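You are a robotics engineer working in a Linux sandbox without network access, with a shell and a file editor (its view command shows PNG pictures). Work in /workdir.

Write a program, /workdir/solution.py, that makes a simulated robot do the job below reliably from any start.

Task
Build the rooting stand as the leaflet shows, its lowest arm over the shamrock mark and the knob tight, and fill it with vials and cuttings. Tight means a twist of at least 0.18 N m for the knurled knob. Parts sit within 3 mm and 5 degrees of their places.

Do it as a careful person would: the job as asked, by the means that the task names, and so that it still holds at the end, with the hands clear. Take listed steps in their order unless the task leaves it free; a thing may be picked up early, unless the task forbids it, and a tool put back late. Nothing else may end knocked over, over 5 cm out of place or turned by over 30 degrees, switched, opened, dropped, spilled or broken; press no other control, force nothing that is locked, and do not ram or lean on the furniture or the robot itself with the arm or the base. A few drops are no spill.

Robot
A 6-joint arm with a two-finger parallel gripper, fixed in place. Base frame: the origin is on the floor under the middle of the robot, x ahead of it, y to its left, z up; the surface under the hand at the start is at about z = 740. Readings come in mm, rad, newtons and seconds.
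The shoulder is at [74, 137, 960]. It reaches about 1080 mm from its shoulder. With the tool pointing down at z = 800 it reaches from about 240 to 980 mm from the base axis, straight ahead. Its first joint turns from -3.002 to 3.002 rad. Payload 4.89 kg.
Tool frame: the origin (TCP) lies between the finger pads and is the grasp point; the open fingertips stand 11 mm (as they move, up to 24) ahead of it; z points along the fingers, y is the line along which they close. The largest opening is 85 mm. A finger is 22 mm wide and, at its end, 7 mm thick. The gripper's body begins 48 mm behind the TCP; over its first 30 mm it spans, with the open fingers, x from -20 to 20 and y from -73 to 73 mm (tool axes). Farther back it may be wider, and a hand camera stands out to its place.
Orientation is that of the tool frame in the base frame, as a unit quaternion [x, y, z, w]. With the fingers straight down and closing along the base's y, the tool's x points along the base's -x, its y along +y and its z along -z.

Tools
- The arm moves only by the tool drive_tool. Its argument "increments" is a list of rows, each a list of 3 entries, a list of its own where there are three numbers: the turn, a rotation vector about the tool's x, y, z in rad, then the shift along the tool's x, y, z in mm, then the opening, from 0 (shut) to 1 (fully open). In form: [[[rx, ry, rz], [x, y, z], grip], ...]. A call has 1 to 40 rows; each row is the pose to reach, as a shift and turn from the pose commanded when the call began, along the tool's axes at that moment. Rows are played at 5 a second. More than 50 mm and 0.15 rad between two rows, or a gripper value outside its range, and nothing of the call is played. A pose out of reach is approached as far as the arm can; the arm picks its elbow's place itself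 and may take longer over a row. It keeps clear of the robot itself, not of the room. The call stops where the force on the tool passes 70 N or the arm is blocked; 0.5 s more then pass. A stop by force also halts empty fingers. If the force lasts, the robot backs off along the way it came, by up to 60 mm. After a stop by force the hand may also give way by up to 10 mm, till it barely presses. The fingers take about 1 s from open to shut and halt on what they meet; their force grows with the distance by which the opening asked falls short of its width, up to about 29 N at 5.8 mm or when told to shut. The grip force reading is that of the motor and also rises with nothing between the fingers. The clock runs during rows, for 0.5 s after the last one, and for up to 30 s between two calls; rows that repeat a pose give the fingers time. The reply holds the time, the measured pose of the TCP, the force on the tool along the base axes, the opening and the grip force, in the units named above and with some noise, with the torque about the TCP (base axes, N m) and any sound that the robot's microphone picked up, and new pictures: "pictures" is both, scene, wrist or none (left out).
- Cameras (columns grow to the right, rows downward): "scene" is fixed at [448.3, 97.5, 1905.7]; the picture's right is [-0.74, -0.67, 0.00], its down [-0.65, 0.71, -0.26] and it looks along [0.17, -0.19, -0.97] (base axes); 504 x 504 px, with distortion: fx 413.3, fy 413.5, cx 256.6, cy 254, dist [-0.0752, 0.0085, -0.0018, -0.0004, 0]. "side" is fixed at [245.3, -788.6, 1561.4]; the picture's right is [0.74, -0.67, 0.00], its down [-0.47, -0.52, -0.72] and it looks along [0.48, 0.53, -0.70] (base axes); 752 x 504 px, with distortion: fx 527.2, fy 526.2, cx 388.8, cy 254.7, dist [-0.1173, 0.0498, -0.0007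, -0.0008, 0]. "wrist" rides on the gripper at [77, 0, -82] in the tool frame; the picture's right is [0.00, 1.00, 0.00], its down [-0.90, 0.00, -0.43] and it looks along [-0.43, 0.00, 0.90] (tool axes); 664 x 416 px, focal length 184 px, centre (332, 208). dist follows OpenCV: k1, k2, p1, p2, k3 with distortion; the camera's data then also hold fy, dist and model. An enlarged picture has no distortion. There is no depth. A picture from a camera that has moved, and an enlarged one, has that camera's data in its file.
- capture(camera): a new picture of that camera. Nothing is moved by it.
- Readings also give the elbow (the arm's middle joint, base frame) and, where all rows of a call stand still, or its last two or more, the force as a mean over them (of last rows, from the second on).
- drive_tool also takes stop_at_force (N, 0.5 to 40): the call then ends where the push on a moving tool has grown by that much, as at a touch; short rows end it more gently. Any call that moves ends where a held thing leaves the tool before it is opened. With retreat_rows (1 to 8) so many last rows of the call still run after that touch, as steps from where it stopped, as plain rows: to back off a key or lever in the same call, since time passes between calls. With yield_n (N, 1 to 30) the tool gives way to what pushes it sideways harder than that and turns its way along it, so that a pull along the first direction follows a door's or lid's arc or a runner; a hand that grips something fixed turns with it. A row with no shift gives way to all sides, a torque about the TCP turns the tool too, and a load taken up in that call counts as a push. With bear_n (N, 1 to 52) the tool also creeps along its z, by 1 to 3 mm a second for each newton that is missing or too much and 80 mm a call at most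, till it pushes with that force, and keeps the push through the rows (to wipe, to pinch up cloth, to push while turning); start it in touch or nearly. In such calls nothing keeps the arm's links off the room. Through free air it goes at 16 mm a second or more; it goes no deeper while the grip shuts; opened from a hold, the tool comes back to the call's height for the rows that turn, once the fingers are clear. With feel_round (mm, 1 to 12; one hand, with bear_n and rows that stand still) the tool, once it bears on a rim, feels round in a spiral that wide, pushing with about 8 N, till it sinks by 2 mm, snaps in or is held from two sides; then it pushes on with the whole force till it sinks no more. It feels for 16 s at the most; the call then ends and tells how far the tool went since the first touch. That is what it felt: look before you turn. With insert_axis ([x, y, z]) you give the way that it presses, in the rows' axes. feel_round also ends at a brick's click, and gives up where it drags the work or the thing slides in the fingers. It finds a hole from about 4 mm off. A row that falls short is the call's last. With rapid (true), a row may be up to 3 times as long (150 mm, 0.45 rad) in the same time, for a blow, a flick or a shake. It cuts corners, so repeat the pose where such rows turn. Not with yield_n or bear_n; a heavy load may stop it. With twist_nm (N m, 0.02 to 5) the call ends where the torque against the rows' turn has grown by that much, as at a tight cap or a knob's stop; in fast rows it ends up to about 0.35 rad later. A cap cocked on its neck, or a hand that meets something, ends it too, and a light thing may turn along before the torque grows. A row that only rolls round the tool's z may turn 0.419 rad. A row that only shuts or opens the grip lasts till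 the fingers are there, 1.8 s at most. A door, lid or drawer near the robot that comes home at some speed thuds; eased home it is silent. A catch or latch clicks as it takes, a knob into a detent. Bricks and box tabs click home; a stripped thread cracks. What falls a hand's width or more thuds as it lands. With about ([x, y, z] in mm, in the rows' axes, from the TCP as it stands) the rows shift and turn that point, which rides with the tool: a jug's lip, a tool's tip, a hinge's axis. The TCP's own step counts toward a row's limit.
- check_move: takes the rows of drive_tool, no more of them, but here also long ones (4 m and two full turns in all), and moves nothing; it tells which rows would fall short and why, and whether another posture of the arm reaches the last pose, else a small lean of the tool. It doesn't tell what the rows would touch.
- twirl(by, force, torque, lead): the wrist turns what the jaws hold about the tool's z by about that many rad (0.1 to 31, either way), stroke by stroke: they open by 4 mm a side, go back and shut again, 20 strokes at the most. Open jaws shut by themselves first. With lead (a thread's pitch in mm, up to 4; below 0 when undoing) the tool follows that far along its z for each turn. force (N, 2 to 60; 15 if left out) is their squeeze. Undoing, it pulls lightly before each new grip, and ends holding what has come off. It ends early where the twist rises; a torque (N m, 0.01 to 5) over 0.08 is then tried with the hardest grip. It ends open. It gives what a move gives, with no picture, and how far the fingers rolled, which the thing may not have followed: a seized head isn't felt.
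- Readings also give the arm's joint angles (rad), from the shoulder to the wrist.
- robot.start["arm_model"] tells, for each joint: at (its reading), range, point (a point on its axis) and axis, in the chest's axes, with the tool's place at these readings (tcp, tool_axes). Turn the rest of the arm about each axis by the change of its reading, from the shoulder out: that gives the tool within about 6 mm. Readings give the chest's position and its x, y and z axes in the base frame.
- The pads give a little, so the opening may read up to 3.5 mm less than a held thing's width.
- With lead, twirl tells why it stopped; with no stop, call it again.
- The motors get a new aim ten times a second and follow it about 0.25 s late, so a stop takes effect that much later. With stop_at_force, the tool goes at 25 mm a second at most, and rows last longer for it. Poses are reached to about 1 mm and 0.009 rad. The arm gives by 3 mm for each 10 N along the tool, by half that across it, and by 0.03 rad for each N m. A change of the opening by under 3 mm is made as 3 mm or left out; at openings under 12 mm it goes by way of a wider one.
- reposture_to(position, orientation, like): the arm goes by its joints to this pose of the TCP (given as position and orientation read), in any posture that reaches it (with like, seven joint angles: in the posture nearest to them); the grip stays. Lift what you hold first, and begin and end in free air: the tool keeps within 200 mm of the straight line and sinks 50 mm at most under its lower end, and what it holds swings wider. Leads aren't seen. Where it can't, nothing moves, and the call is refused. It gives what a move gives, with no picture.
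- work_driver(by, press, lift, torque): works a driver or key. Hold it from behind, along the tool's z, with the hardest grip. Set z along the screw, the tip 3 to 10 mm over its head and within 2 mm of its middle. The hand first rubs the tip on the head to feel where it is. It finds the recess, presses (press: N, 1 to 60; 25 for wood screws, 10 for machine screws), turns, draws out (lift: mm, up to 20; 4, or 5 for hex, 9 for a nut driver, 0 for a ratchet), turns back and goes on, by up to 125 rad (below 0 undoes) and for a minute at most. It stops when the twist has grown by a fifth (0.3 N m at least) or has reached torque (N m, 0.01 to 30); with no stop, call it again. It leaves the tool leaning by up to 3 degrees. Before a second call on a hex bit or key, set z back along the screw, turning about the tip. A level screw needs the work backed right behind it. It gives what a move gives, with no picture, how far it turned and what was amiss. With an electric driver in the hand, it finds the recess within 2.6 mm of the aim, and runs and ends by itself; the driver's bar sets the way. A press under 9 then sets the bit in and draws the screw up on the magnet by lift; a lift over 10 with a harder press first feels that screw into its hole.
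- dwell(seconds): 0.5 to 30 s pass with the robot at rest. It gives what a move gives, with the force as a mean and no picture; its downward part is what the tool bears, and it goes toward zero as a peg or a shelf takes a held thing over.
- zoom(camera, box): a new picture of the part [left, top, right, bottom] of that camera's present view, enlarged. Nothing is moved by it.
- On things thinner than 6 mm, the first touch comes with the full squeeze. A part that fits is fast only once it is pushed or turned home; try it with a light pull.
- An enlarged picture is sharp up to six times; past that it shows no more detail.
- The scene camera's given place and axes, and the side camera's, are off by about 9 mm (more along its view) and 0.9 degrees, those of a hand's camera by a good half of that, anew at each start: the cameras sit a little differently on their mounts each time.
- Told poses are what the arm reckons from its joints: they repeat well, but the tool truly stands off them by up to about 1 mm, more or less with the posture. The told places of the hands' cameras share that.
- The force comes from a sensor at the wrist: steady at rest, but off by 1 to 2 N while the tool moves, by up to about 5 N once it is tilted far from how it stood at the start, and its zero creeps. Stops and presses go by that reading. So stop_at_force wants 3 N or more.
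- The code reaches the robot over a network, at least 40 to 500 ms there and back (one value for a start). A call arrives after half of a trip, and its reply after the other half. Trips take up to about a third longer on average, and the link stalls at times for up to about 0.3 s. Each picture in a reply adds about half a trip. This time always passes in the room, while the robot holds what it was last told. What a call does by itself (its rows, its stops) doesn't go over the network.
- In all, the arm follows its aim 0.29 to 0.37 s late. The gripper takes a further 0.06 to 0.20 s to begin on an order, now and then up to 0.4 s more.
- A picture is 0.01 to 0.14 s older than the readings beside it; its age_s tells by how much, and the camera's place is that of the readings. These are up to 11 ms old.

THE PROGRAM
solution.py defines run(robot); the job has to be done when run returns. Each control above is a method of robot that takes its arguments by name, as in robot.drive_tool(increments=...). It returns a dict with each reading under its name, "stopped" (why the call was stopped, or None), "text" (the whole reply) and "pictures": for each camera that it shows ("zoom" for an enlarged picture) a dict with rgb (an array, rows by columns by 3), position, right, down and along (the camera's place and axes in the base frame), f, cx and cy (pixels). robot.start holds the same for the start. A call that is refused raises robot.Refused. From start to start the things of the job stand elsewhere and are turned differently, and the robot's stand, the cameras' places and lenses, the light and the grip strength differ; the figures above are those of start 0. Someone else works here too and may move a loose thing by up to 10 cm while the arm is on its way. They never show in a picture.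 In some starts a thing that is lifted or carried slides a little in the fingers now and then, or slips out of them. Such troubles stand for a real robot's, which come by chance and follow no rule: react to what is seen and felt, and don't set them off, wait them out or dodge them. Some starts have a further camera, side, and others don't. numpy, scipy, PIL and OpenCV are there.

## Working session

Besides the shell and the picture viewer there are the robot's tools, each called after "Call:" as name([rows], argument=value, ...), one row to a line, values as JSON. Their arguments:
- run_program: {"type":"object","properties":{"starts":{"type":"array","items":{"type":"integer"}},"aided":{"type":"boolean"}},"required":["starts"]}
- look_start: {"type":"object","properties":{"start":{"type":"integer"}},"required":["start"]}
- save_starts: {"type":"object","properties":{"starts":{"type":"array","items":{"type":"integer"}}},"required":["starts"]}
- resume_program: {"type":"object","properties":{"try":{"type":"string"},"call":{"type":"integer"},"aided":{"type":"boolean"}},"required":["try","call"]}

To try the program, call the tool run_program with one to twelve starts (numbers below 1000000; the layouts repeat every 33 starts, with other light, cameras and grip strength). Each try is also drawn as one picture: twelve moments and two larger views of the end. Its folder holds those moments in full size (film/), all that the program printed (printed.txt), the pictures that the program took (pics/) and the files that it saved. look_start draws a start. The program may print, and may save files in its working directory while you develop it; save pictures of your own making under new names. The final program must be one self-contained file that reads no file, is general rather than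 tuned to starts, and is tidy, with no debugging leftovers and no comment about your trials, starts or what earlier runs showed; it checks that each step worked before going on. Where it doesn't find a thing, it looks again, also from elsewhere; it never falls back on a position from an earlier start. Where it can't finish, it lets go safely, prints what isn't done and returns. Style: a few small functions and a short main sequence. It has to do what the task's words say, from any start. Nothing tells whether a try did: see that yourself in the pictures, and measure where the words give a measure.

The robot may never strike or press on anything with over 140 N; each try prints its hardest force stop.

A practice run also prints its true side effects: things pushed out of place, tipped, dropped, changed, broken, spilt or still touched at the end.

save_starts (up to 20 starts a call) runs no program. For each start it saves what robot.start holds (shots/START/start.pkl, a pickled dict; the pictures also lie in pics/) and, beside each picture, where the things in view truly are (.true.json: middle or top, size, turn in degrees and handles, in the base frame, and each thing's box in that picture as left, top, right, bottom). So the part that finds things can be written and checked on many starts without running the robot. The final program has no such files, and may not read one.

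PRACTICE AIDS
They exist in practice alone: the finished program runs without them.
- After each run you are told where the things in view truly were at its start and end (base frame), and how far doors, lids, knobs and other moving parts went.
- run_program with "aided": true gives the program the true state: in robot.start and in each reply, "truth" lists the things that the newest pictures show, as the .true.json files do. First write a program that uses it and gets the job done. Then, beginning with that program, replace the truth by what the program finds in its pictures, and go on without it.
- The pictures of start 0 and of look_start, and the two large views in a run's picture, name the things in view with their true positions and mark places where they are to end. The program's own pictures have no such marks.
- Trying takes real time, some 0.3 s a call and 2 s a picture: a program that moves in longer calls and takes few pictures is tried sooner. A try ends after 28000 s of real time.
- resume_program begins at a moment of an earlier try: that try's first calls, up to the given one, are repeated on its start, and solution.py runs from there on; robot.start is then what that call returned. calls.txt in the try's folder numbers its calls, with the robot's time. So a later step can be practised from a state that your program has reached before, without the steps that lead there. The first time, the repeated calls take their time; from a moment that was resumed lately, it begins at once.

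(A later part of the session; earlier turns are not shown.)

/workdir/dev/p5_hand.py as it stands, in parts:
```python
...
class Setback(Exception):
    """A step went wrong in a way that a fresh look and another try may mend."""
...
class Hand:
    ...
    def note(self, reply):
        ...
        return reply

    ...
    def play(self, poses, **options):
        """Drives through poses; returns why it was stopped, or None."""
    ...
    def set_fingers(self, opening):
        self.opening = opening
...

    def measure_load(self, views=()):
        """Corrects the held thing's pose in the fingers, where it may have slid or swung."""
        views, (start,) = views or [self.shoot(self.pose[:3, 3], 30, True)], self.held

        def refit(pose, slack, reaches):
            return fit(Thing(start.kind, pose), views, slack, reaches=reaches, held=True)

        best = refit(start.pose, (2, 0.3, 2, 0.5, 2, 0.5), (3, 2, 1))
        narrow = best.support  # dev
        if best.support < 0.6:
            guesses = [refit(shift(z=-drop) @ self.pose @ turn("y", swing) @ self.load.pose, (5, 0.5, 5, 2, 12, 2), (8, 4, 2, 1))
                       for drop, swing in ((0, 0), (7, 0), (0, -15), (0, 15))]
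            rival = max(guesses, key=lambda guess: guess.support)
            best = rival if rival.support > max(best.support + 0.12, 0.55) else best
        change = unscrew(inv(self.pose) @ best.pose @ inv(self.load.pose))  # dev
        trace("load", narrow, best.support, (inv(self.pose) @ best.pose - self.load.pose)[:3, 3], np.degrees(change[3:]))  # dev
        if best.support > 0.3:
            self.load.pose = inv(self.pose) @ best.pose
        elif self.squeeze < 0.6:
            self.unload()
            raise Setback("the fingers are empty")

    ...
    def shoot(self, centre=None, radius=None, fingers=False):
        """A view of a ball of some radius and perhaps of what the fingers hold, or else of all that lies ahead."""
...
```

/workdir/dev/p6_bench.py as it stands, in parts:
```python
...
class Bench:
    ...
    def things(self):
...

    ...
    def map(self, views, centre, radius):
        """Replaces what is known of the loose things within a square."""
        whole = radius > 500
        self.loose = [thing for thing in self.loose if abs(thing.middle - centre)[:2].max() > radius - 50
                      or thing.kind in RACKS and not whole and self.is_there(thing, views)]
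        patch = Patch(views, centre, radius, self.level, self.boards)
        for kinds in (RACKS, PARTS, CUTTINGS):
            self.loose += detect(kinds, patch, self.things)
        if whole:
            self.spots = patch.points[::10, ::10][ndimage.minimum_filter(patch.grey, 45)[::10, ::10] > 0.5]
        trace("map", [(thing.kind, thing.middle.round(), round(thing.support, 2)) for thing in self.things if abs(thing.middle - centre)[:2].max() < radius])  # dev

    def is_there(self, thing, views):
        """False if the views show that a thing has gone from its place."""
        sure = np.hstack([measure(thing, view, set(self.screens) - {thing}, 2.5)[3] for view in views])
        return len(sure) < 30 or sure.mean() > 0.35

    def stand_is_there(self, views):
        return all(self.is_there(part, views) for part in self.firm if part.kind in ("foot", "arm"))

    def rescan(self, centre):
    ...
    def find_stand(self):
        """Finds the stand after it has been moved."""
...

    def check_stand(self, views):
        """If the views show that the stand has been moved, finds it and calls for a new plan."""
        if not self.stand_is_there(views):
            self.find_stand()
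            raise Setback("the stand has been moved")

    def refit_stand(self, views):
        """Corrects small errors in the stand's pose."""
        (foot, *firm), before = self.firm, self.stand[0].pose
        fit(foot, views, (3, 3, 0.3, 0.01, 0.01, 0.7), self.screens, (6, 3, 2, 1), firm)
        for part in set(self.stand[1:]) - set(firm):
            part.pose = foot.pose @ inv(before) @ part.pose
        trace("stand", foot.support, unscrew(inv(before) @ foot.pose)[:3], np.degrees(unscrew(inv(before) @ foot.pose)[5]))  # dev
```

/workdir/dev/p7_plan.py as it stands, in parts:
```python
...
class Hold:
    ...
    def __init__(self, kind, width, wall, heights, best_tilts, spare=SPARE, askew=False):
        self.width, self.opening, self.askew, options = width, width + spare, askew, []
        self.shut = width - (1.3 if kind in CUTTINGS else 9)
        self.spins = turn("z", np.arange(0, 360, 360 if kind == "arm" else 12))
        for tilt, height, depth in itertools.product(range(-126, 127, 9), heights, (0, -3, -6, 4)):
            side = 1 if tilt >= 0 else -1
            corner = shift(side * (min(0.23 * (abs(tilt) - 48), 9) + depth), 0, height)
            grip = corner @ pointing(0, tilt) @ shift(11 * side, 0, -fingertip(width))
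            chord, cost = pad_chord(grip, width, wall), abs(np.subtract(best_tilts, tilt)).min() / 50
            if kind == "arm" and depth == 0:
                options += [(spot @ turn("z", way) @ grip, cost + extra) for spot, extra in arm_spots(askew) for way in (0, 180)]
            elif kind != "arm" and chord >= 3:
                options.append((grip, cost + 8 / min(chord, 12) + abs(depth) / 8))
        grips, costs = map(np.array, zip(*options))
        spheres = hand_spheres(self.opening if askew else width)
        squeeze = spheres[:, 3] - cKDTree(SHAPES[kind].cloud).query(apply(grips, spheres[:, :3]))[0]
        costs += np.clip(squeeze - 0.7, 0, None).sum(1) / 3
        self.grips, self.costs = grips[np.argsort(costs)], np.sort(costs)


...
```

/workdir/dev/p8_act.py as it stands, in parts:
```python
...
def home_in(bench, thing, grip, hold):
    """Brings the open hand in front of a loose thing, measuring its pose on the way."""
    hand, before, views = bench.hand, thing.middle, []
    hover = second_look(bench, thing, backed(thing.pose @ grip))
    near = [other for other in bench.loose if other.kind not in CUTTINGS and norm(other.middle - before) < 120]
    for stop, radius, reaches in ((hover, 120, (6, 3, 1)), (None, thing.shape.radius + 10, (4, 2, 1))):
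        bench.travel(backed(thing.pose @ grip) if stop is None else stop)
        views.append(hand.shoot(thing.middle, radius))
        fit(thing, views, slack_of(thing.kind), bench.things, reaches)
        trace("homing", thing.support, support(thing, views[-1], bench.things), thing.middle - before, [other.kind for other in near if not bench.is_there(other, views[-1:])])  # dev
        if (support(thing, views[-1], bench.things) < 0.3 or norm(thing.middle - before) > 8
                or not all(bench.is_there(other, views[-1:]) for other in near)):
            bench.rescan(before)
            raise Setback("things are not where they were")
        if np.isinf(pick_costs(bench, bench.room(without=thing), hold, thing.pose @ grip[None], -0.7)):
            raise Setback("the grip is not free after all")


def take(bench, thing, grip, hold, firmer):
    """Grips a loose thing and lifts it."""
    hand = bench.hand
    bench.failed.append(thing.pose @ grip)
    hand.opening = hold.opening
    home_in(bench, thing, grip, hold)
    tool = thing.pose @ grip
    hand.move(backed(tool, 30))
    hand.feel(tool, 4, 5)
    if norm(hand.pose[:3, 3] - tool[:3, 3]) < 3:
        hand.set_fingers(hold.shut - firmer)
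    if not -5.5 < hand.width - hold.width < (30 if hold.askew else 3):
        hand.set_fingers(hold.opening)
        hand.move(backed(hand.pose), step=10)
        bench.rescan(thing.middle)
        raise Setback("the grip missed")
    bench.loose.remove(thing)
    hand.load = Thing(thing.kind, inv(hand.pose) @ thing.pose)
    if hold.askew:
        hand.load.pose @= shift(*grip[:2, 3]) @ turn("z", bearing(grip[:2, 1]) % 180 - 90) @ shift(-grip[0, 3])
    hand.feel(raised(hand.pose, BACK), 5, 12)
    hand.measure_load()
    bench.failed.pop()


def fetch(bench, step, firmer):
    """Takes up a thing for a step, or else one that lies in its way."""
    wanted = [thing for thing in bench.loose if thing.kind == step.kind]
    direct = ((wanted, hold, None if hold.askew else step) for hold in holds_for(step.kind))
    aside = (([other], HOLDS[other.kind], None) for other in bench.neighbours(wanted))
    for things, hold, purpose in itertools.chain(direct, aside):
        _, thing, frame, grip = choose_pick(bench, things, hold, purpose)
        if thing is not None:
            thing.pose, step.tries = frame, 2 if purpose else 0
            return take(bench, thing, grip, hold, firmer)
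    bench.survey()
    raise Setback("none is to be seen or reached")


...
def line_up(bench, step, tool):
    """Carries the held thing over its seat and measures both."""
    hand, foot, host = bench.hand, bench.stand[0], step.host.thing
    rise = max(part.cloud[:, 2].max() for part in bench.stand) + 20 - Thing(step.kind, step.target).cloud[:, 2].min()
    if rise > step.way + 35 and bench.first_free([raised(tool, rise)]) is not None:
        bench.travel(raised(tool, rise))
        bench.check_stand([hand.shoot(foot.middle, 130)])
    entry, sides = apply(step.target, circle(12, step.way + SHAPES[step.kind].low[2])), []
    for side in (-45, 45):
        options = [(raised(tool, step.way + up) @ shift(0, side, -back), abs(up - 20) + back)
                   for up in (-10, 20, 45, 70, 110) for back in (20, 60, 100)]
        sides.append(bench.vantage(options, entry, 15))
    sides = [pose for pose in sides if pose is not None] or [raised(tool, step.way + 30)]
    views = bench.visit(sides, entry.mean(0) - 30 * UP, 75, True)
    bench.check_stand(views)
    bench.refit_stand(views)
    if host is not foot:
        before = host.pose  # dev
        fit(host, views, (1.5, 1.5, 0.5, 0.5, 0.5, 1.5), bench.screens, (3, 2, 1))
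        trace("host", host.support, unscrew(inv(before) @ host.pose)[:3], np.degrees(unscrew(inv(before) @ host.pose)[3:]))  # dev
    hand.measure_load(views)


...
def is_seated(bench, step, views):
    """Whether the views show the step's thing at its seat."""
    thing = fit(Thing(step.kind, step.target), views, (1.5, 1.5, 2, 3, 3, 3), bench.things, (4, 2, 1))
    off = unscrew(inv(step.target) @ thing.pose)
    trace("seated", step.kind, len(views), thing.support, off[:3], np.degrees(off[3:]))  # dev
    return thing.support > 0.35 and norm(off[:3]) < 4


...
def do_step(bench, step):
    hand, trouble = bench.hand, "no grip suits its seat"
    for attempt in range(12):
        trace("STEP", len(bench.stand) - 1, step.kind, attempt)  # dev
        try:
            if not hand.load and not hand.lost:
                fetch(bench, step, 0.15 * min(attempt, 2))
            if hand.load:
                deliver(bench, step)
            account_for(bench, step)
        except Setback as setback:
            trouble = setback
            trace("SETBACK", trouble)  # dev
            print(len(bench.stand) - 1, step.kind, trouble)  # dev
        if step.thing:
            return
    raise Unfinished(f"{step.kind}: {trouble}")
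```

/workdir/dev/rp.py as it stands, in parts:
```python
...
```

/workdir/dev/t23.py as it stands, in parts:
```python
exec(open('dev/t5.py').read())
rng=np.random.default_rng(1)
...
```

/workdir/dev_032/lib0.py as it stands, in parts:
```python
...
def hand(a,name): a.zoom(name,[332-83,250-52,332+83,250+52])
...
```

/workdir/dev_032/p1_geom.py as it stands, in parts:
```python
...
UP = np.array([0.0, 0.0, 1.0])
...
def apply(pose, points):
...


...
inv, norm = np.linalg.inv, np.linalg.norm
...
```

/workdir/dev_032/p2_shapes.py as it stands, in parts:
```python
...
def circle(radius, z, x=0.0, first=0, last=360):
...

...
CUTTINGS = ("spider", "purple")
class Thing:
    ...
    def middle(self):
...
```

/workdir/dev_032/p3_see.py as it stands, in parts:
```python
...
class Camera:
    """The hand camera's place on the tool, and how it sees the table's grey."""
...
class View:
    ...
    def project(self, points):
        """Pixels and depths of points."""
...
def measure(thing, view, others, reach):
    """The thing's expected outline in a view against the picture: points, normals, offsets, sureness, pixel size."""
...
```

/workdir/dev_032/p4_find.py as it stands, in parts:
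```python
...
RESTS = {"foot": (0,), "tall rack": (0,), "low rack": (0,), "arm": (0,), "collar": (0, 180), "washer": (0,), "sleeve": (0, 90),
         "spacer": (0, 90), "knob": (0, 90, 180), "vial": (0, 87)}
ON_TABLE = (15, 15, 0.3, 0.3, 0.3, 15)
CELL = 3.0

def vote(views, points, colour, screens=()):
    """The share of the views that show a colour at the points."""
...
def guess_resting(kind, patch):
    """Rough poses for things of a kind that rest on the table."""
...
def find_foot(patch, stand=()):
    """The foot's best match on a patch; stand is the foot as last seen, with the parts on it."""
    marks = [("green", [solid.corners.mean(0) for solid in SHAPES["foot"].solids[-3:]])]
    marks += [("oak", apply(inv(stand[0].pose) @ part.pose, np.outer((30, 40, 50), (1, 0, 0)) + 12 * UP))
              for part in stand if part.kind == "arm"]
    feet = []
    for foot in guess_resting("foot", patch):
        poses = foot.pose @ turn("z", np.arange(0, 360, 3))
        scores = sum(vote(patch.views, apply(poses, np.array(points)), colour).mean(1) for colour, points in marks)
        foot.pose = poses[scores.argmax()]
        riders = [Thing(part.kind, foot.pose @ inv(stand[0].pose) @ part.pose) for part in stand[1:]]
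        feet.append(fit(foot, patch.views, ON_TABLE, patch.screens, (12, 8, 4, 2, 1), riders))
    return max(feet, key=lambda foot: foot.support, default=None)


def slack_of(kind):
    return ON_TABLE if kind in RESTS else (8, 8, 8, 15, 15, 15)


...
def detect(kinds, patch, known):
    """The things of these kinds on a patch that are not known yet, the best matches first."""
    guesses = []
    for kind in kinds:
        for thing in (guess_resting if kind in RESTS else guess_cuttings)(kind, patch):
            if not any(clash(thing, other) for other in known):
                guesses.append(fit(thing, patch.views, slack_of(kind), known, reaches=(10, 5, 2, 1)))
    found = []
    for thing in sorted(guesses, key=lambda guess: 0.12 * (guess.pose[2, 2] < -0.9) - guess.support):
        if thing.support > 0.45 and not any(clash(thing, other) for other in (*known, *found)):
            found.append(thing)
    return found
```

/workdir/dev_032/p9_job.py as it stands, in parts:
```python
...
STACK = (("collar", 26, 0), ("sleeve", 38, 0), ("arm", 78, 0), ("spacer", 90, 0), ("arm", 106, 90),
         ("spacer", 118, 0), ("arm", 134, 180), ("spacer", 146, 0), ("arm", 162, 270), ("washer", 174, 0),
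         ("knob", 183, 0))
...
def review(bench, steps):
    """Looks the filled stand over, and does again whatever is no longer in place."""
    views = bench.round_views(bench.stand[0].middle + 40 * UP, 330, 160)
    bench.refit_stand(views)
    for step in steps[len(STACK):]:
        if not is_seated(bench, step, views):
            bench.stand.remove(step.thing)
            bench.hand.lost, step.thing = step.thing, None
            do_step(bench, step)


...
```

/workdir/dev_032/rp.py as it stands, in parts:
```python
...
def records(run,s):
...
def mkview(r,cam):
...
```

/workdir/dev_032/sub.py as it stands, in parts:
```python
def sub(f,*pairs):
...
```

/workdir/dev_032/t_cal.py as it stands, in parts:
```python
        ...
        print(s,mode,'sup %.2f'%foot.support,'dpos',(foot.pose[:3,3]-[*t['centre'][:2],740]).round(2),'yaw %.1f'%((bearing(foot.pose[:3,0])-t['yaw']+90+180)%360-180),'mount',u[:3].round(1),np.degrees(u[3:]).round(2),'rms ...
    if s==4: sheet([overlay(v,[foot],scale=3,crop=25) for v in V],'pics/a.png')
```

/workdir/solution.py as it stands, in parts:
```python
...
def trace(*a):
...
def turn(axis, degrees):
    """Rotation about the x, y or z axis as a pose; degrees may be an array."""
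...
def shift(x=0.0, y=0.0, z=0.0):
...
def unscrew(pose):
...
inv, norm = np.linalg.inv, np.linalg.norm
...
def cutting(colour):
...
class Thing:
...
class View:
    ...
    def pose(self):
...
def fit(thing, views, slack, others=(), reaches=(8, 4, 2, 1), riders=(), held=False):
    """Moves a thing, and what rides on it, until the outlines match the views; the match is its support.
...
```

```bash
cd /workdir && grep -v "view \|  play" runs/033_start13/trace.txt | awk '/STEP 18 purple 0/,0' | sed 's/\[foot.*\[purple/.. [purple/' | cut -c1-160 | head -70; grep -n "view\|homing\|STEP\|map" runs/033_start13/trace.txt | awk '/STEP 18 purple 3/,0' | sed 's/\[foot.*\[purple/.. [purple/' | cut -c1-100 | head -50
```

```text
2001 STEP 18 purple 0
2003 choice purple [803.0, 588.0, 754.0] cost 15.14 grip 2.99 place inf tilt 117 at [-23.0, -0.0, 1.0]
2006 homing 0.83 0.83 [0.48, -0.81, -0.19] []
2008 homing 0.84 0.88 [1.39, -1.3, 0.28] []
2015 load 0.03 0.03 [0.38, -0.0, 0.31] [0.0, -0.07, -0.0]
2015 SETBACK the fingers are empty
2015 STEP 18 purple 1
2023 map [[purple [804.0, 591.0, 755.0] 0.83]]
2023 STEP 18 purple 2
2026 choice purple [804.0, 591.0, 755.0] cost 15.39 grip 3.25 place inf tilt -117 at [23.0, -0.0, 1.0]
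2030 homing 0.89 0.88 [0.36, 1.65, 0.05] []
2031 homing 0.87 0.87 [-0.02, 1.42, -0.86] []
2038 load 0.81 0.81 [-1.22, 0.19, 0.15] [0.09, 0.37, 0.17]
2040 put down purple [-13.16, 547.46, 753.47] 0.00
2046   route 90 0.00 8.16 [8.16, 35.35]
2077 map [[purple [-30.0, 552.0, 758.0] 0.82]]
2077 STEP 18 purple 3
2077 choice purple [-30.0, 552.0, 758.0] cost 0.97 grip 0.86 place 0.10 tilt -72 at [14.0, 0.0, 20.0]
2079 homing 0.88 0.89 [0.08, -1.66, -7.6] []
2079 SETBACK the grip is not free after all
2079 STEP 18 purple 4
2080 choice purple [-30.0, 550.0, 750.0] cost 3.58 grip 2.97 place 0.48 tilt 63 at [-19.0, 0.0, 23.0]
2084 homing 0.89 0.89 [2.81, 4.21, 1.64] []
2086 homing 0.84 0.74 [1.46, 2.57, 4.7] []
2091 load 0.00 0.00 [-0.0, -0.0, 0.0] [-0.0, -0.0, 0.0]
2091 SETBACK the fingers are empty
2091 STEP 18 purple 5
2102 map [[purple [-30.0, 552.0, 759.0] 0.78]]
2102 STEP 18 purple 6
2102 choice purple [-30.0, 552.0, 759.0] cost 2.56 grip 1.16 place 0.10 tilt -72 at [17.0, 0.0, 20.0]
2105 homing 0.90 0.90 [-0.22, -1.52, -6.86] []
2105 SETBACK the grip is not free after all
2105 STEP 18 purple 7
2106 choice purple [-30.0, 551.0, 752.0] cost 3.90 grip 1.66 place 0.15 tilt -81 at [20.0, 0.0, 17.0]
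2108 homing 0.94 0.94 [0.58, 0.57, -4.24] []
2108 SETBACK the grip is not free after all
2108 STEP 18 purple 8
2109 choice purple [-30.0, 551.0, 747.0] cost 6.01 grip 2.20 place 1.42 tilt 72 at [-20.0, 0.0, 20.0]
2113 homing 0.88 0.89 [2.68, 5.83, 1.05] []
2115 homing 0.83 0.78 [0.56, 2.13, 7.65] []
2121 load 0.00 0.00 [-0.0, -0.0, -0.0] [-0.0, 0.0, -0.0]
2121 SETBACK the fingers are empty
2121 STEP 18 purple 9
2131 map [[purple [-31.0, 554.0, 758.0] 0.79]]
2131 STEP 18 purple 10
2132 choice purple [-31.0, 554.0, 758.0] cost 3.58 grip 1.66 place 0.15 tilt -81 at [20.0, 0.0, 17.0]
2135 homing 0.94 0.94 [0.06, 0.2, -6.11] []
2135 SETBACK the grip is not free after all
2135 STEP 18 purple 11
2136 choice purple [-31.0, 554.0, 752.0] cost 3.52 grip 1.77 place 0.06 tilt -54 at [15.0, 0.0, 25.0]
2138 homing 0.93 0.93 [1.85, -2.45, -1.97] []
2138 SETBACK the grip is not free after all
696:2077 STEP 18 purple 3
699:2079 view 149
700:2079 homing 0.88 0.89 [0.08, -1.66, -7.6] []
702:2079 STEP 18 purple 4
706:2084 view 150
707:2084 homing 0.89 0.89 [2.81, 4.21, 1.64] []
709:2086 view 151
710:2086 homing 0.84 0.74 [1.46, 2.57, 4.7] []
716:2091 view 152
719:2091 STEP 18 purple 5
721:2094 view 153
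723:2096 view 154
725:2098 view 155
727:2100 view 156
728:2102 map [[purple [-30.0, 552.0, 759.0] 0.78]]
729:2102 STEP 18 purple 6
732:2105 view 157
733:2105 homing 0.90 0.90 [-0.22, -1.52, -6.86] []
735:2105 STEP 18 purple 7
738:2108 view 158
739:2108 homing 0.94 0.94 [0.58, 0.57, -4.24] []
741:2108 STEP 18 purple 8
745:2113 view 159
746:2113 homing 0.88 0.89 [2.68, 5.83, 1.05] []
748:2115 view 160
749:2115 homing 0.83 0.78 [0.56, 2.13, 7.65] []
755:2121 view 161
758:2121 STEP 18 purple 9
760:2124 view 162
762:2125 view 163
764:2128 view 164
766:2130 view 165
767:2131 map [[purple [-31.0, 554.0, 758.0] 0.79]]
768:2131 STEP 18 purple 10
771:2135 view 166
772:2135 homing 0.94 0.94 [0.06, 0.2, -6.11] []
774:2135 STEP 18 purple 11
777:2138 view 167
778:2138 homing 0.93 0.93 [1.85, -2.45, -1.97] []
```

```bash
cd /workdir && cat > dev/t24.py <<'EOF'
exec(open('dev/t5.py').read())
ims=[]
for a in sys.argv[2:]:
    s,ns=a.split(':'); R=records(int(sys.argv[1]),int(s))
    for n in map(int,ns.split(',')):
        r=R[n]; cam=Camera(); cam.mount,cam.grey=r['mount'],r['grey']; v=mkview(r,cam)
        T=[t for t in things(r['state'],('loose',)) if t.kind in CUTTINGS]; t=min(T,key=lambda t:norm(t.middle-r['tool'][:3,3]))
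        c,d=v.project(apply(t.pose,5*UP)[0]); h=50*v.focal/d; k=200/h
        M=np.array([[k,0,200-k*c[0]],[0,k,200-k*c[1]]]); im=cv2.warpAffine(cv2.imdecode(r['pic']['rgb'],1),M,(400,400),flags=cv2.INTER_CUBIC)
        p=measure(t,v,[],1.5)[0]
        for q in v.project(p)[0]: cv2.circle(im,tuple((M@np.r_[q,1]).round().astype(int).tolist()),1,(255,0,0),-1)
        cv2.putText(im,f'{s}:{n} z{t.middle[2]:.0f}',(5,20),0,.6,(255,255,0),2); ims.append(im)
ims+=[ims[0]*0]*(-len(ims)%5)
from PIL import Image
Image.fromarray(np.vstack([np.hstack(ims[i:i+5]) for i in range(0,len(ims),5)])).save('pics/a.png')
EOF
python3 dev/t24.py 33 13:149,150,151,153,154,155,156,157,158,166 9:139,140,147,148,155
```

```text
Traceback (most recent call last):
  File "/workdir/dev/t24.py", line 7, in <module>
    T=[t for t in things(r['state'],('loose',)) if t.kind in CUTTINGS]; t=min(T,key=lambda t:norm(t.middle-r['tool'][:3,3]))
                                                                          ~~~^^^^^^^^^^^^^^^^^^^^^^^^^^^^^^^^^^^^^^^^^^^^^^^
ValueError: min() iterable argument is empty
```

View /workdir/pics/a.png

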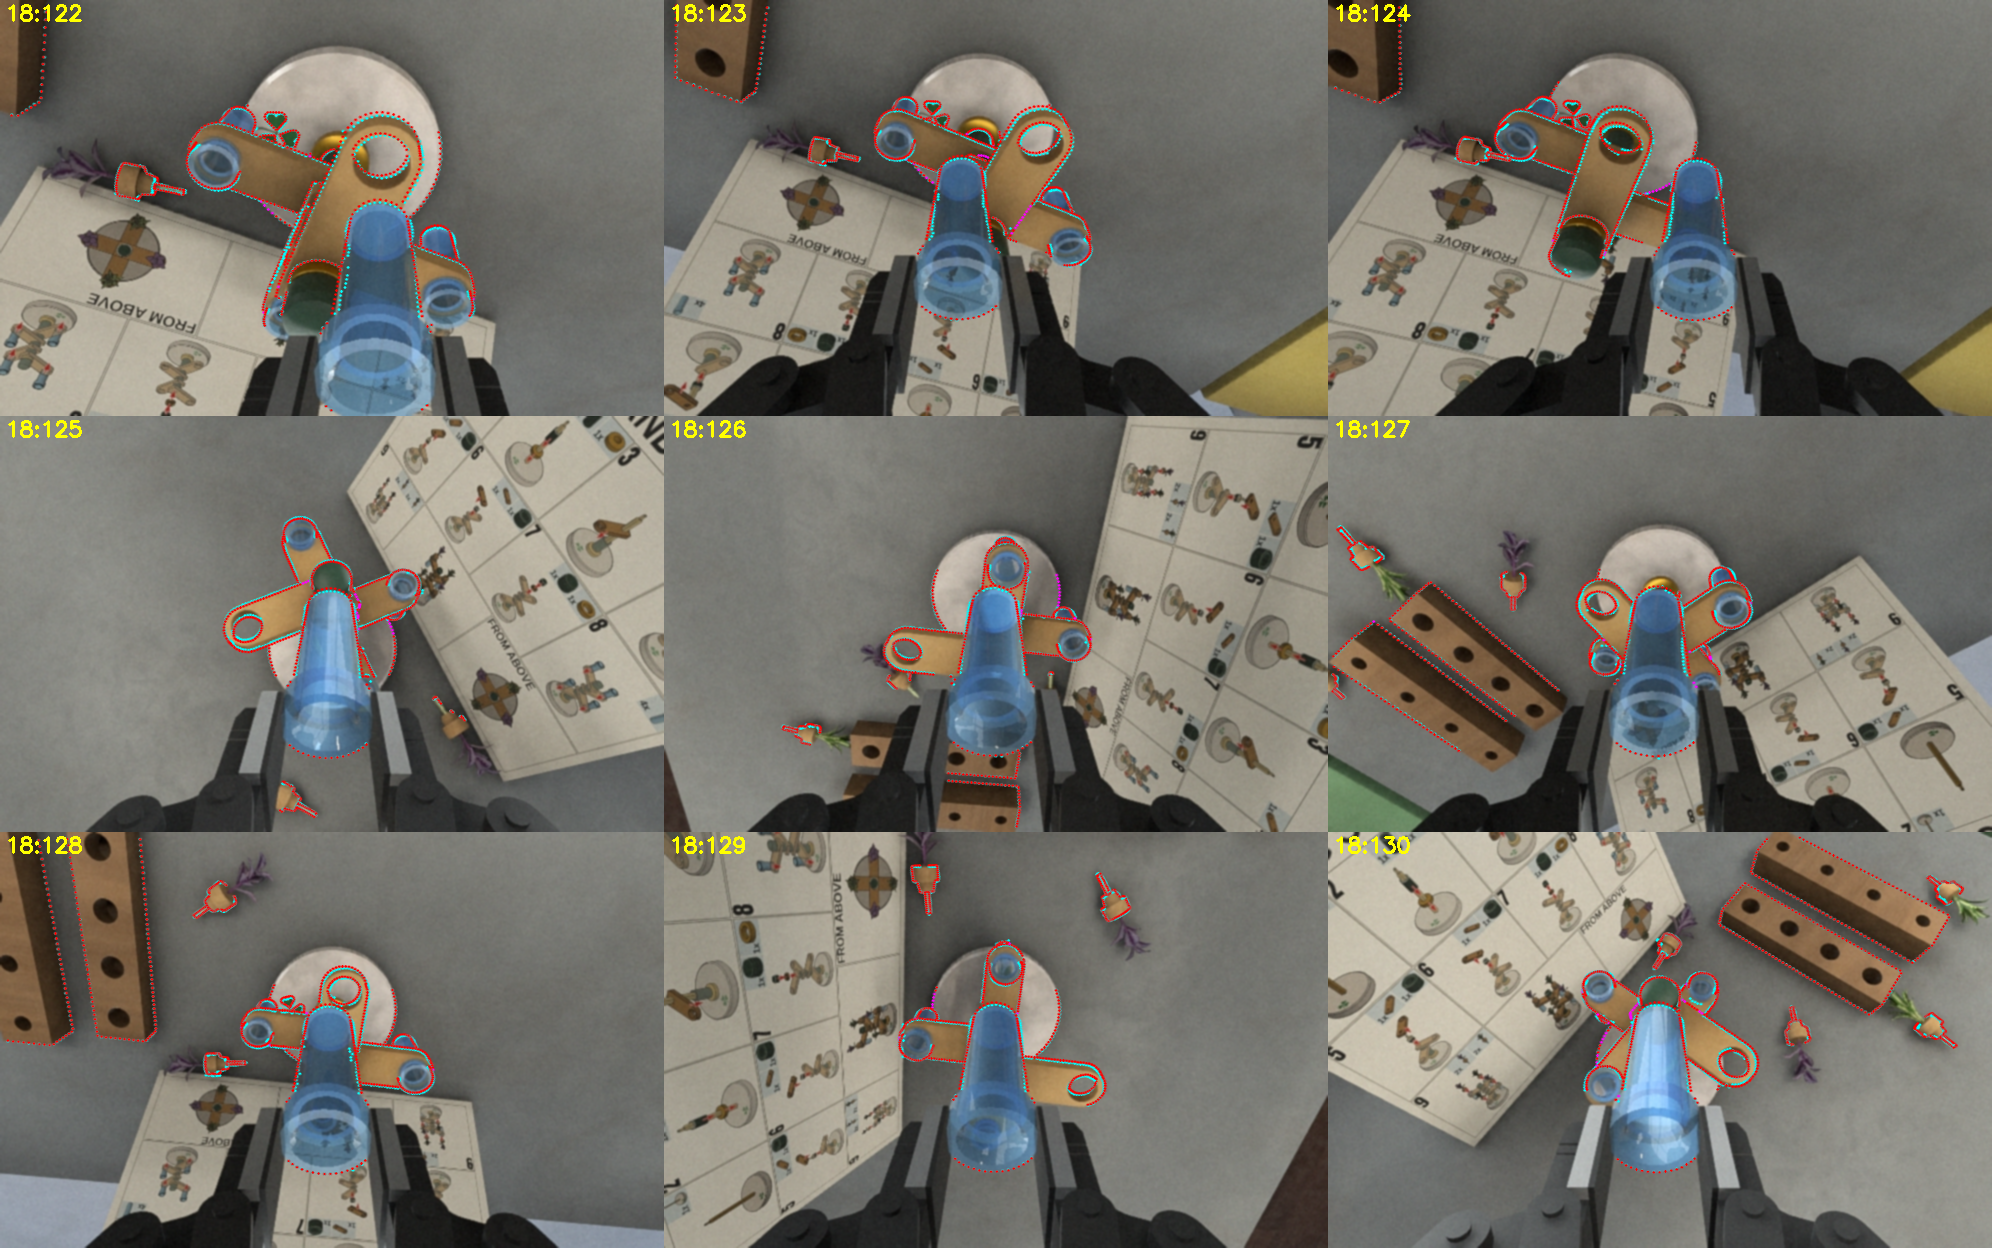

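```bash
cd /workdir && sed -i "s/T=\[t for t in things(r\['state'\],('loose',)) if t.kind in CUTTINGS\];/T=next(T for x in R[n:] for T in [[t for t in things(x['state'],('loose',)) if t.kind in CUTTINGS]] if T);/" dev/t24.py && python3 dev/t24.py 33 13:149,150,151,153,154,155,156,157,158,166 9:139,140,147,148,155
```

```text
(no output)
```

View /workdir/pics/a.png

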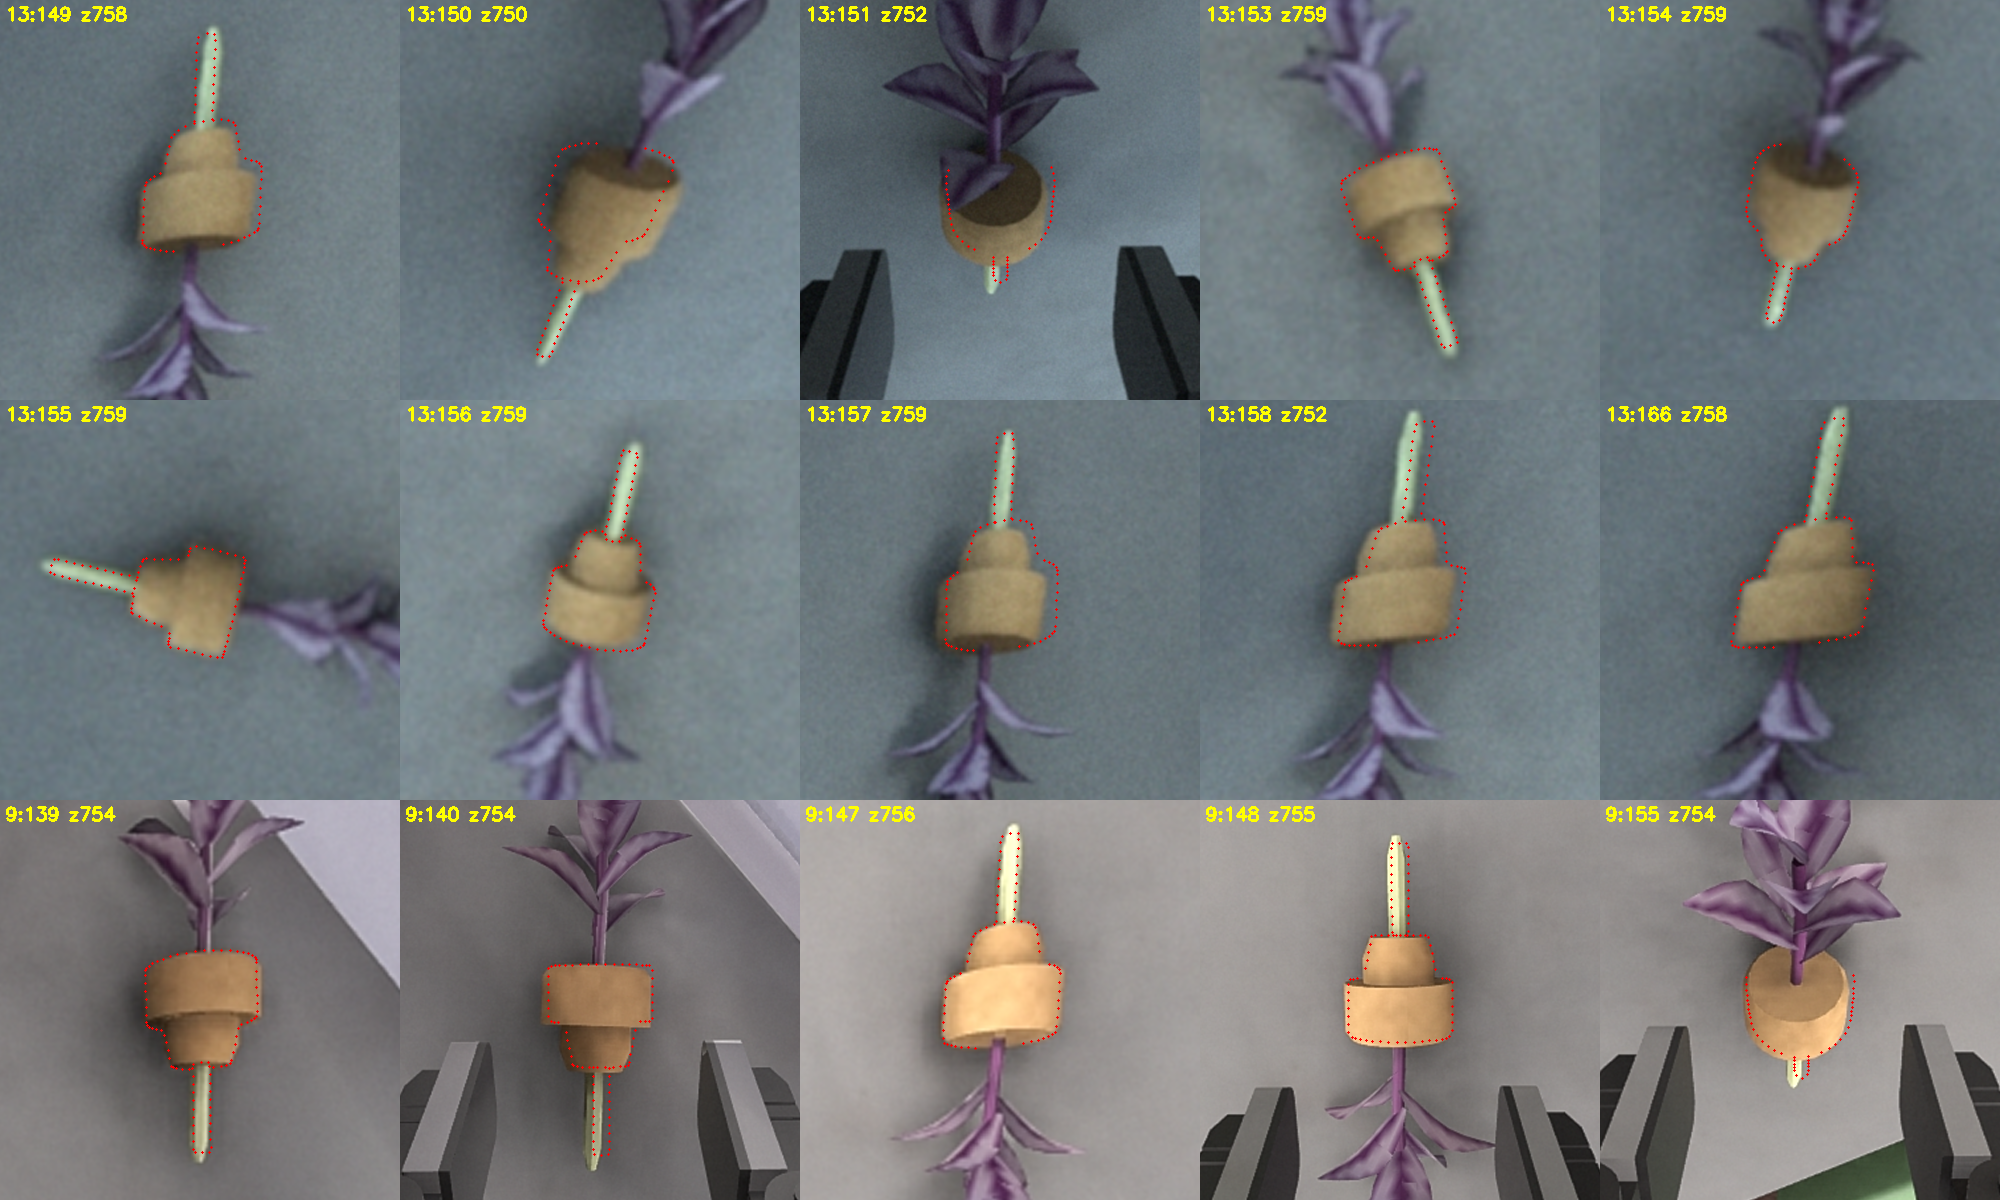

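```bash
cd /workdir && cp -r dev dev_033 && cat > /tmp/e1.py <<'EOF'
exec(open('dev/sub.py').read())
sub('p4_find.py',
('''def slack_of(kind):
    return ON_TABLE if kind in RESTS else (8, 8, 8, 15, 15, 15)
''','''def settle(thing, views, others, level, reaches):
    """Fits a loose thing. A cutting leans, and its plug lies on the table unless it is clearly propped up."""
    slack = ON_TABLE if thing.kind in RESTS else FREE
    height = apply(thing.pose, thing.shape.solids[0].corners)[:, 2].min() - level
    if thing.kind in CUTTINGS and height < 5:
        thing.pose, slack = shift(z=0.5 - height) @ thing.pose, (8, 8, 0.5, 8, 8, 15)
    return fit(thing, views, slack, others, reaches)
'''),
('ON_TABLE = (15, 15, 0.3, 0.3, 0.3, 15)\n','ON_TABLE, FREE = (15, 15, 0.3, 0.3, 0.3, 15), (8, 8, 8, 15, 15, 15)\n'),
('''                guesses.append(fit(thing, patch.views, slack_of(kind), known, reaches=(10, 5, 2, 1)))
''','''                guesses.append(fit(thing, patch.views, ON_TABLE if kind in RESTS else FREE, known, (10, 5, 2, 1)))
'''),
('''            found.append(thing)
    return found
''','''            found.append(settle(thing, patch.views, known, patch.level, (2, 1)))
    return found
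'''),
('''    feet = []
    for foot in guess_resting("foot", patch):
        poses = foot.pose @ turn("z", np.arange(0, 360, 3))
''','''    feet = []
    for foot in (*guess_resting("foot", patch), *(Thing("foot", last.pose) for last in stand[:1])):
        poses = foot.pose @ turn("z", np.arange(0, 360, 3))
'''))
sub('p5_hand.py',
('''    def measure_load(self, views=()):''','''    def pinch(self, opening):
        """Closes on something soft, a little further each time, until it is just felt; else opens again."""
        wide, least = self.opening, opening - 1.5
        for _ in range(6):
            self.opening = opening
            self.play([self.pose] * 3)
            squeezes = [self.note(self.robot.dwell(seconds=0.5))["finger_force"] for _ in range(6)]
            arrived = self.width < opening + 1.2
            trace("pinch", opening, self.width, squeezes)  # dev
            if arrived and np.mean(squeezes) > 0.4:
                return
            self.set_fingers(wide)
            opening = max(opening - 0.5 * arrived, least)

    def measure_load(self, views=()):'''))
sub('p6_bench.py',
('self.is_there(thing, views)]','self.is_there([thing], views)]'),
('''    def is_there(self, thing, views):
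        """False if the views show that a thing has gone from its place."""
        sure = np.hstack([measure(thing, view, set(self.screens) - {thing}, 2.5)[3] for view in views])
''','''    def is_there(self, parts, views):
        """False if the views show that a thing, made of these parts, has gone from its place."""
        sure = np.hstack([measure(part, view, set(self.screens) - {part}, 2.5)[3] for part in parts for view in views])
'''),
('''        return all(self.is_there(part, views) for part in self.firm if part.kind in ("foot", "arm"))
''','''        return self.is_there([part for part in self.stand if part.kind in ("foot", "arm")], views)
'''),
('''    def check_stand(self, views):
        """If the views show that the stand has been moved, finds it and calls for a new plan."""
        if not self.stand_is_there(views):
            self.find_stand()
            raise Setback("the stand has been moved")

    def refit_stand(self, views):
        """Corrects small errors in the stand's pose."""
''','''    def check_stand(self, in_place):
        """Unless the stand is in place, finds it and calls for a new plan."""
        if not in_place:
            self.find_stand()
            raise Setback("the stand has been moved")

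    def refit_stand(self, views):
        """Corrects small errors in the stand's pose; tells whether it then matches the views."""
'''),
('''np.degrees(unscrew(inv(before) @ foot.pose)[5]))  # dev
''','''np.degrees(unscrew(inv(before) @ foot.pose)[5]))  # dev
        return foot.support > 0.18
'''))
sub('p7_plan.py',
('''                options.append((grip, cost + 8 / min(chord, 12) + abs(depth) / 8))
''','''                options.append((grip, cost + 8 / min(chord, 12) + ((depth / 3) ** 2 if kind in CUTTINGS else abs(depth) / 8)))
'''))
sub('p8_act.py',
('fit(thing, views, slack_of(thing.kind), bench.things, reaches)','settle(thing, views, bench.things, bench.level, reaches)'),
('if not bench.is_there(other, views[-1:])])','if not bench.is_there([other], views[-1:])])'),
('all(bench.is_there(other, views[-1:]) for','all(bench.is_there([other], views[-1:]) for'),
('def take(bench, thing, grip, hold, firmer):','def take(bench, thing, grip, hold):'),
('        hand.set_fingers(hold.shut - firmer)\n','        (hand.pinch if thing.kind in CUTTINGS else hand.set_fingers)(hold.shut)\n'),
('def fetch(bench, step, firmer):','def fetch(bench, step):'),
('take(bench, thing, grip, hold, firmer)','take(bench, thing, grip, hold)'),
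('fetch(bench, step, 0.15 * min(attempt, 2))','fetch(bench, step)'),
('for attempt in range(12):','for attempt in range(20):'),
('        bench.check_stand([hand.shoot(foot.middle, 130)])\n','        bench.check_stand(bench.stand_is_there([hand.shoot(foot.middle, 130)]))\n'),
('''    bench.check_stand(views)
    bench.refit_stand(views)
''','''    bench.check_stand(bench.stand_is_there(views) and bench.refit_stand(views))
'''),
('''(1.5, 1.5, 2, 3, 3, 3), bench.things, (4, 2, 1))
    off = unscrew(inv(step.target) @ thing.pose)
''','''(1.5, 1.5, 2, 3, 3, 3), set(bench.things) - {step.thing}, (4, 2, 1))
    off = unscrew(inv(step.target) @ thing.pose)
    leaves = apply(thing.pose, np.outer((25, 30, 35, 40), UP))[None]
    leafy = step.kind in CUTTINGS and vote(views, leaves, thing.shape.solids[-1].colour).mean() > 0.8
'''),
('return thing.support > 0.35 and norm','return thing.support > (0.2 if leafy else 0.35) and norm'))
sub('p9_job.py',
('''    for step in steps[len(STACK):]:
        if not is_seated(bench, step, views):
            bench.stand.remove(step.thing)
            bench.hand.lost, step.thing = step.thing, None
''','''    for cutting in [step for step in steps if step.kind in CUTTINGS and not is_seated(bench, step, views)]:
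        bench.stand = [part for part in bench.stand if part not in (cutting.thing, cutting.host.thing)]
        for step in (cutting.host, cutting):
            bench.hand.lost, step.thing = step.thing, None
'''),
('does again whatever is no longer in place','puts back any cutting that is no longer in place, and its vial'))
EOF
python3 /tmp/e1.py && ./mk.sh main.py && grep -n "slack_of\|firmer" solution.py; cat dev/t11.py dev/t18.py
```

```text
1589 solution.py
exec(open('dev/t5.py').read())
for a in sys.argv[1:]:
    run,s=map(int,a.split(':')); b=fake_bench(run,s,next(r["n"] for r in records(run,s) if r["state"] and r["state"]["loose"])); b.stand=b.stand[:1]; out=[]; t0=time.time()
    for step in mksteps(b.stand[0]):
        log=[]; trace=lambda *a: log.append(a)
        wanted=[t for t in b.loose if t.kind==step.kind]
        for n,hold in enumerate(holds_for(step.kind)):
            c,t,fr,gr=choose_pick(b,wanted,hold,None if hold.askew else step)
            if t is not None: break
        if t is None:
            out.append(step.kind+':none '+str([(o.kind,round(choose_pick(b,[o],HOLDS[o.kind],None)[0],1)) for o in b.neighbours(wanted)])); step.thing=Thing(step.kind,step.target); continue
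        l=log[-1]
        (c>5 or n) and out.append('%s%d hold%d %.1f/%.1f t%d skew%d r%d'%(step.kind,len(b.stand),n,c,l[8],l[10],bearing(gr[:2,1])%180-90,norm(t.middle[:2]-(60,0))))
        b.loose.remove(t); step.thing=Thing(step.kind,step.target); b.stand.append(step.thing)
    print(s,'%ds'%(time.time()-t0),' | '.join(out),flush=True)
exec(open('dev/t5.py').read())
rng=np.random.default_rng(int(sys.argv[1]))
for a in sys.argv[2:]:
    run,s=map(int,a.split(':')); b=fake_bench(run,s,next(r["n"] for r in records(run,s) if r["state"] and r["state"]["loose"])); b.stand=b.stand[:1]; out=[]; t0=time.time()
    if int(sys.argv[1]):
        # shuffle: turn everything on the spot, swap places of small things, move the foot
        small=[t for t in b.loose if t.kind not in RACKS and t.middle[2]<765]
        def free(t): return all(cKDTree(o.cloud).query(t.cloud[::5])[0].min()>8 for o in b.things if o is not t and norm(o.middle-t.middle)<o.shape.radius+t.shape.radius+10)
        for t in small+b.stand:
            old=t.pose
            for k in range(30):
                m=t.middle*(1,1,0) if k==0 else m
                d=np.r_[rng.uniform(-50,50,2),0]
                t.pose=shift(*m+d)@turn('z',rng.uniform(-180,180) if t.kind!='foot' else rng.uniform(-30,30))@shift(*-m)@old
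                if free(t) and norm(t.middle[:2]-(60,0))<1020: break
                t.pose=old
    for step in mksteps(b.stand[0]):
        log=[]; trace=lambda *a: log.append(a)
        wanted=[t for t in b.loose if t.kind==step.kind]
        for rep in range(3):
            for n,hold in enumerate(holds_for(step.kind)):
                c,t,fr,gr=choose_pick(b,wanted,hold,None if hold.askew else step)
                if t is not None: break
            if t is not None: break
            o=next((o for o in b.neighbours(wanted) if choose_pick(b,[o],HOLDS[o.kind],None)[1] is not None),None)
            if o is None: break
            out.append('aside '+o.kind); o.pose=shift(*(b.polar(b.facing-60,550,0)[:3,3]-o.middle)*(1,1,0))@o.pose
        if t is None:
            pickle.dump((run,s,step.kind,b.level,[[(o.kind,o.pose) for o in g] for g in (b.stand,b.loose,b.boards)]),open(f'/tmp/none_{sys.argv[1]}_{s}.pkl','wb'))
            out.append(step.kind.upper()+':NONE '+str([(int(norm(o.middle[:2]-(60,0))),int(norm((o.middle-b.stand[0].middle)[:2]))) for o in wanted])); t=wanted[0] if wanted else None
        else:
            l=log[-1]
            (n) and out.append('%s%d hold%d %.1f/%.1f t%d skew%d r%d'%(step.kind,len(b.stand),n,c,l[8],l[10],bearing(gr[:2,1])%180-90,norm(t.middle[:2]-(60,0))))
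        if t: b.loose.remove(t)
        step.thing=Thing(step.kind,step.target); b.stand.append(step.thing)
    print(s,'%ds'%(time.time()-t0),' | '.join(out),flush=True)
```

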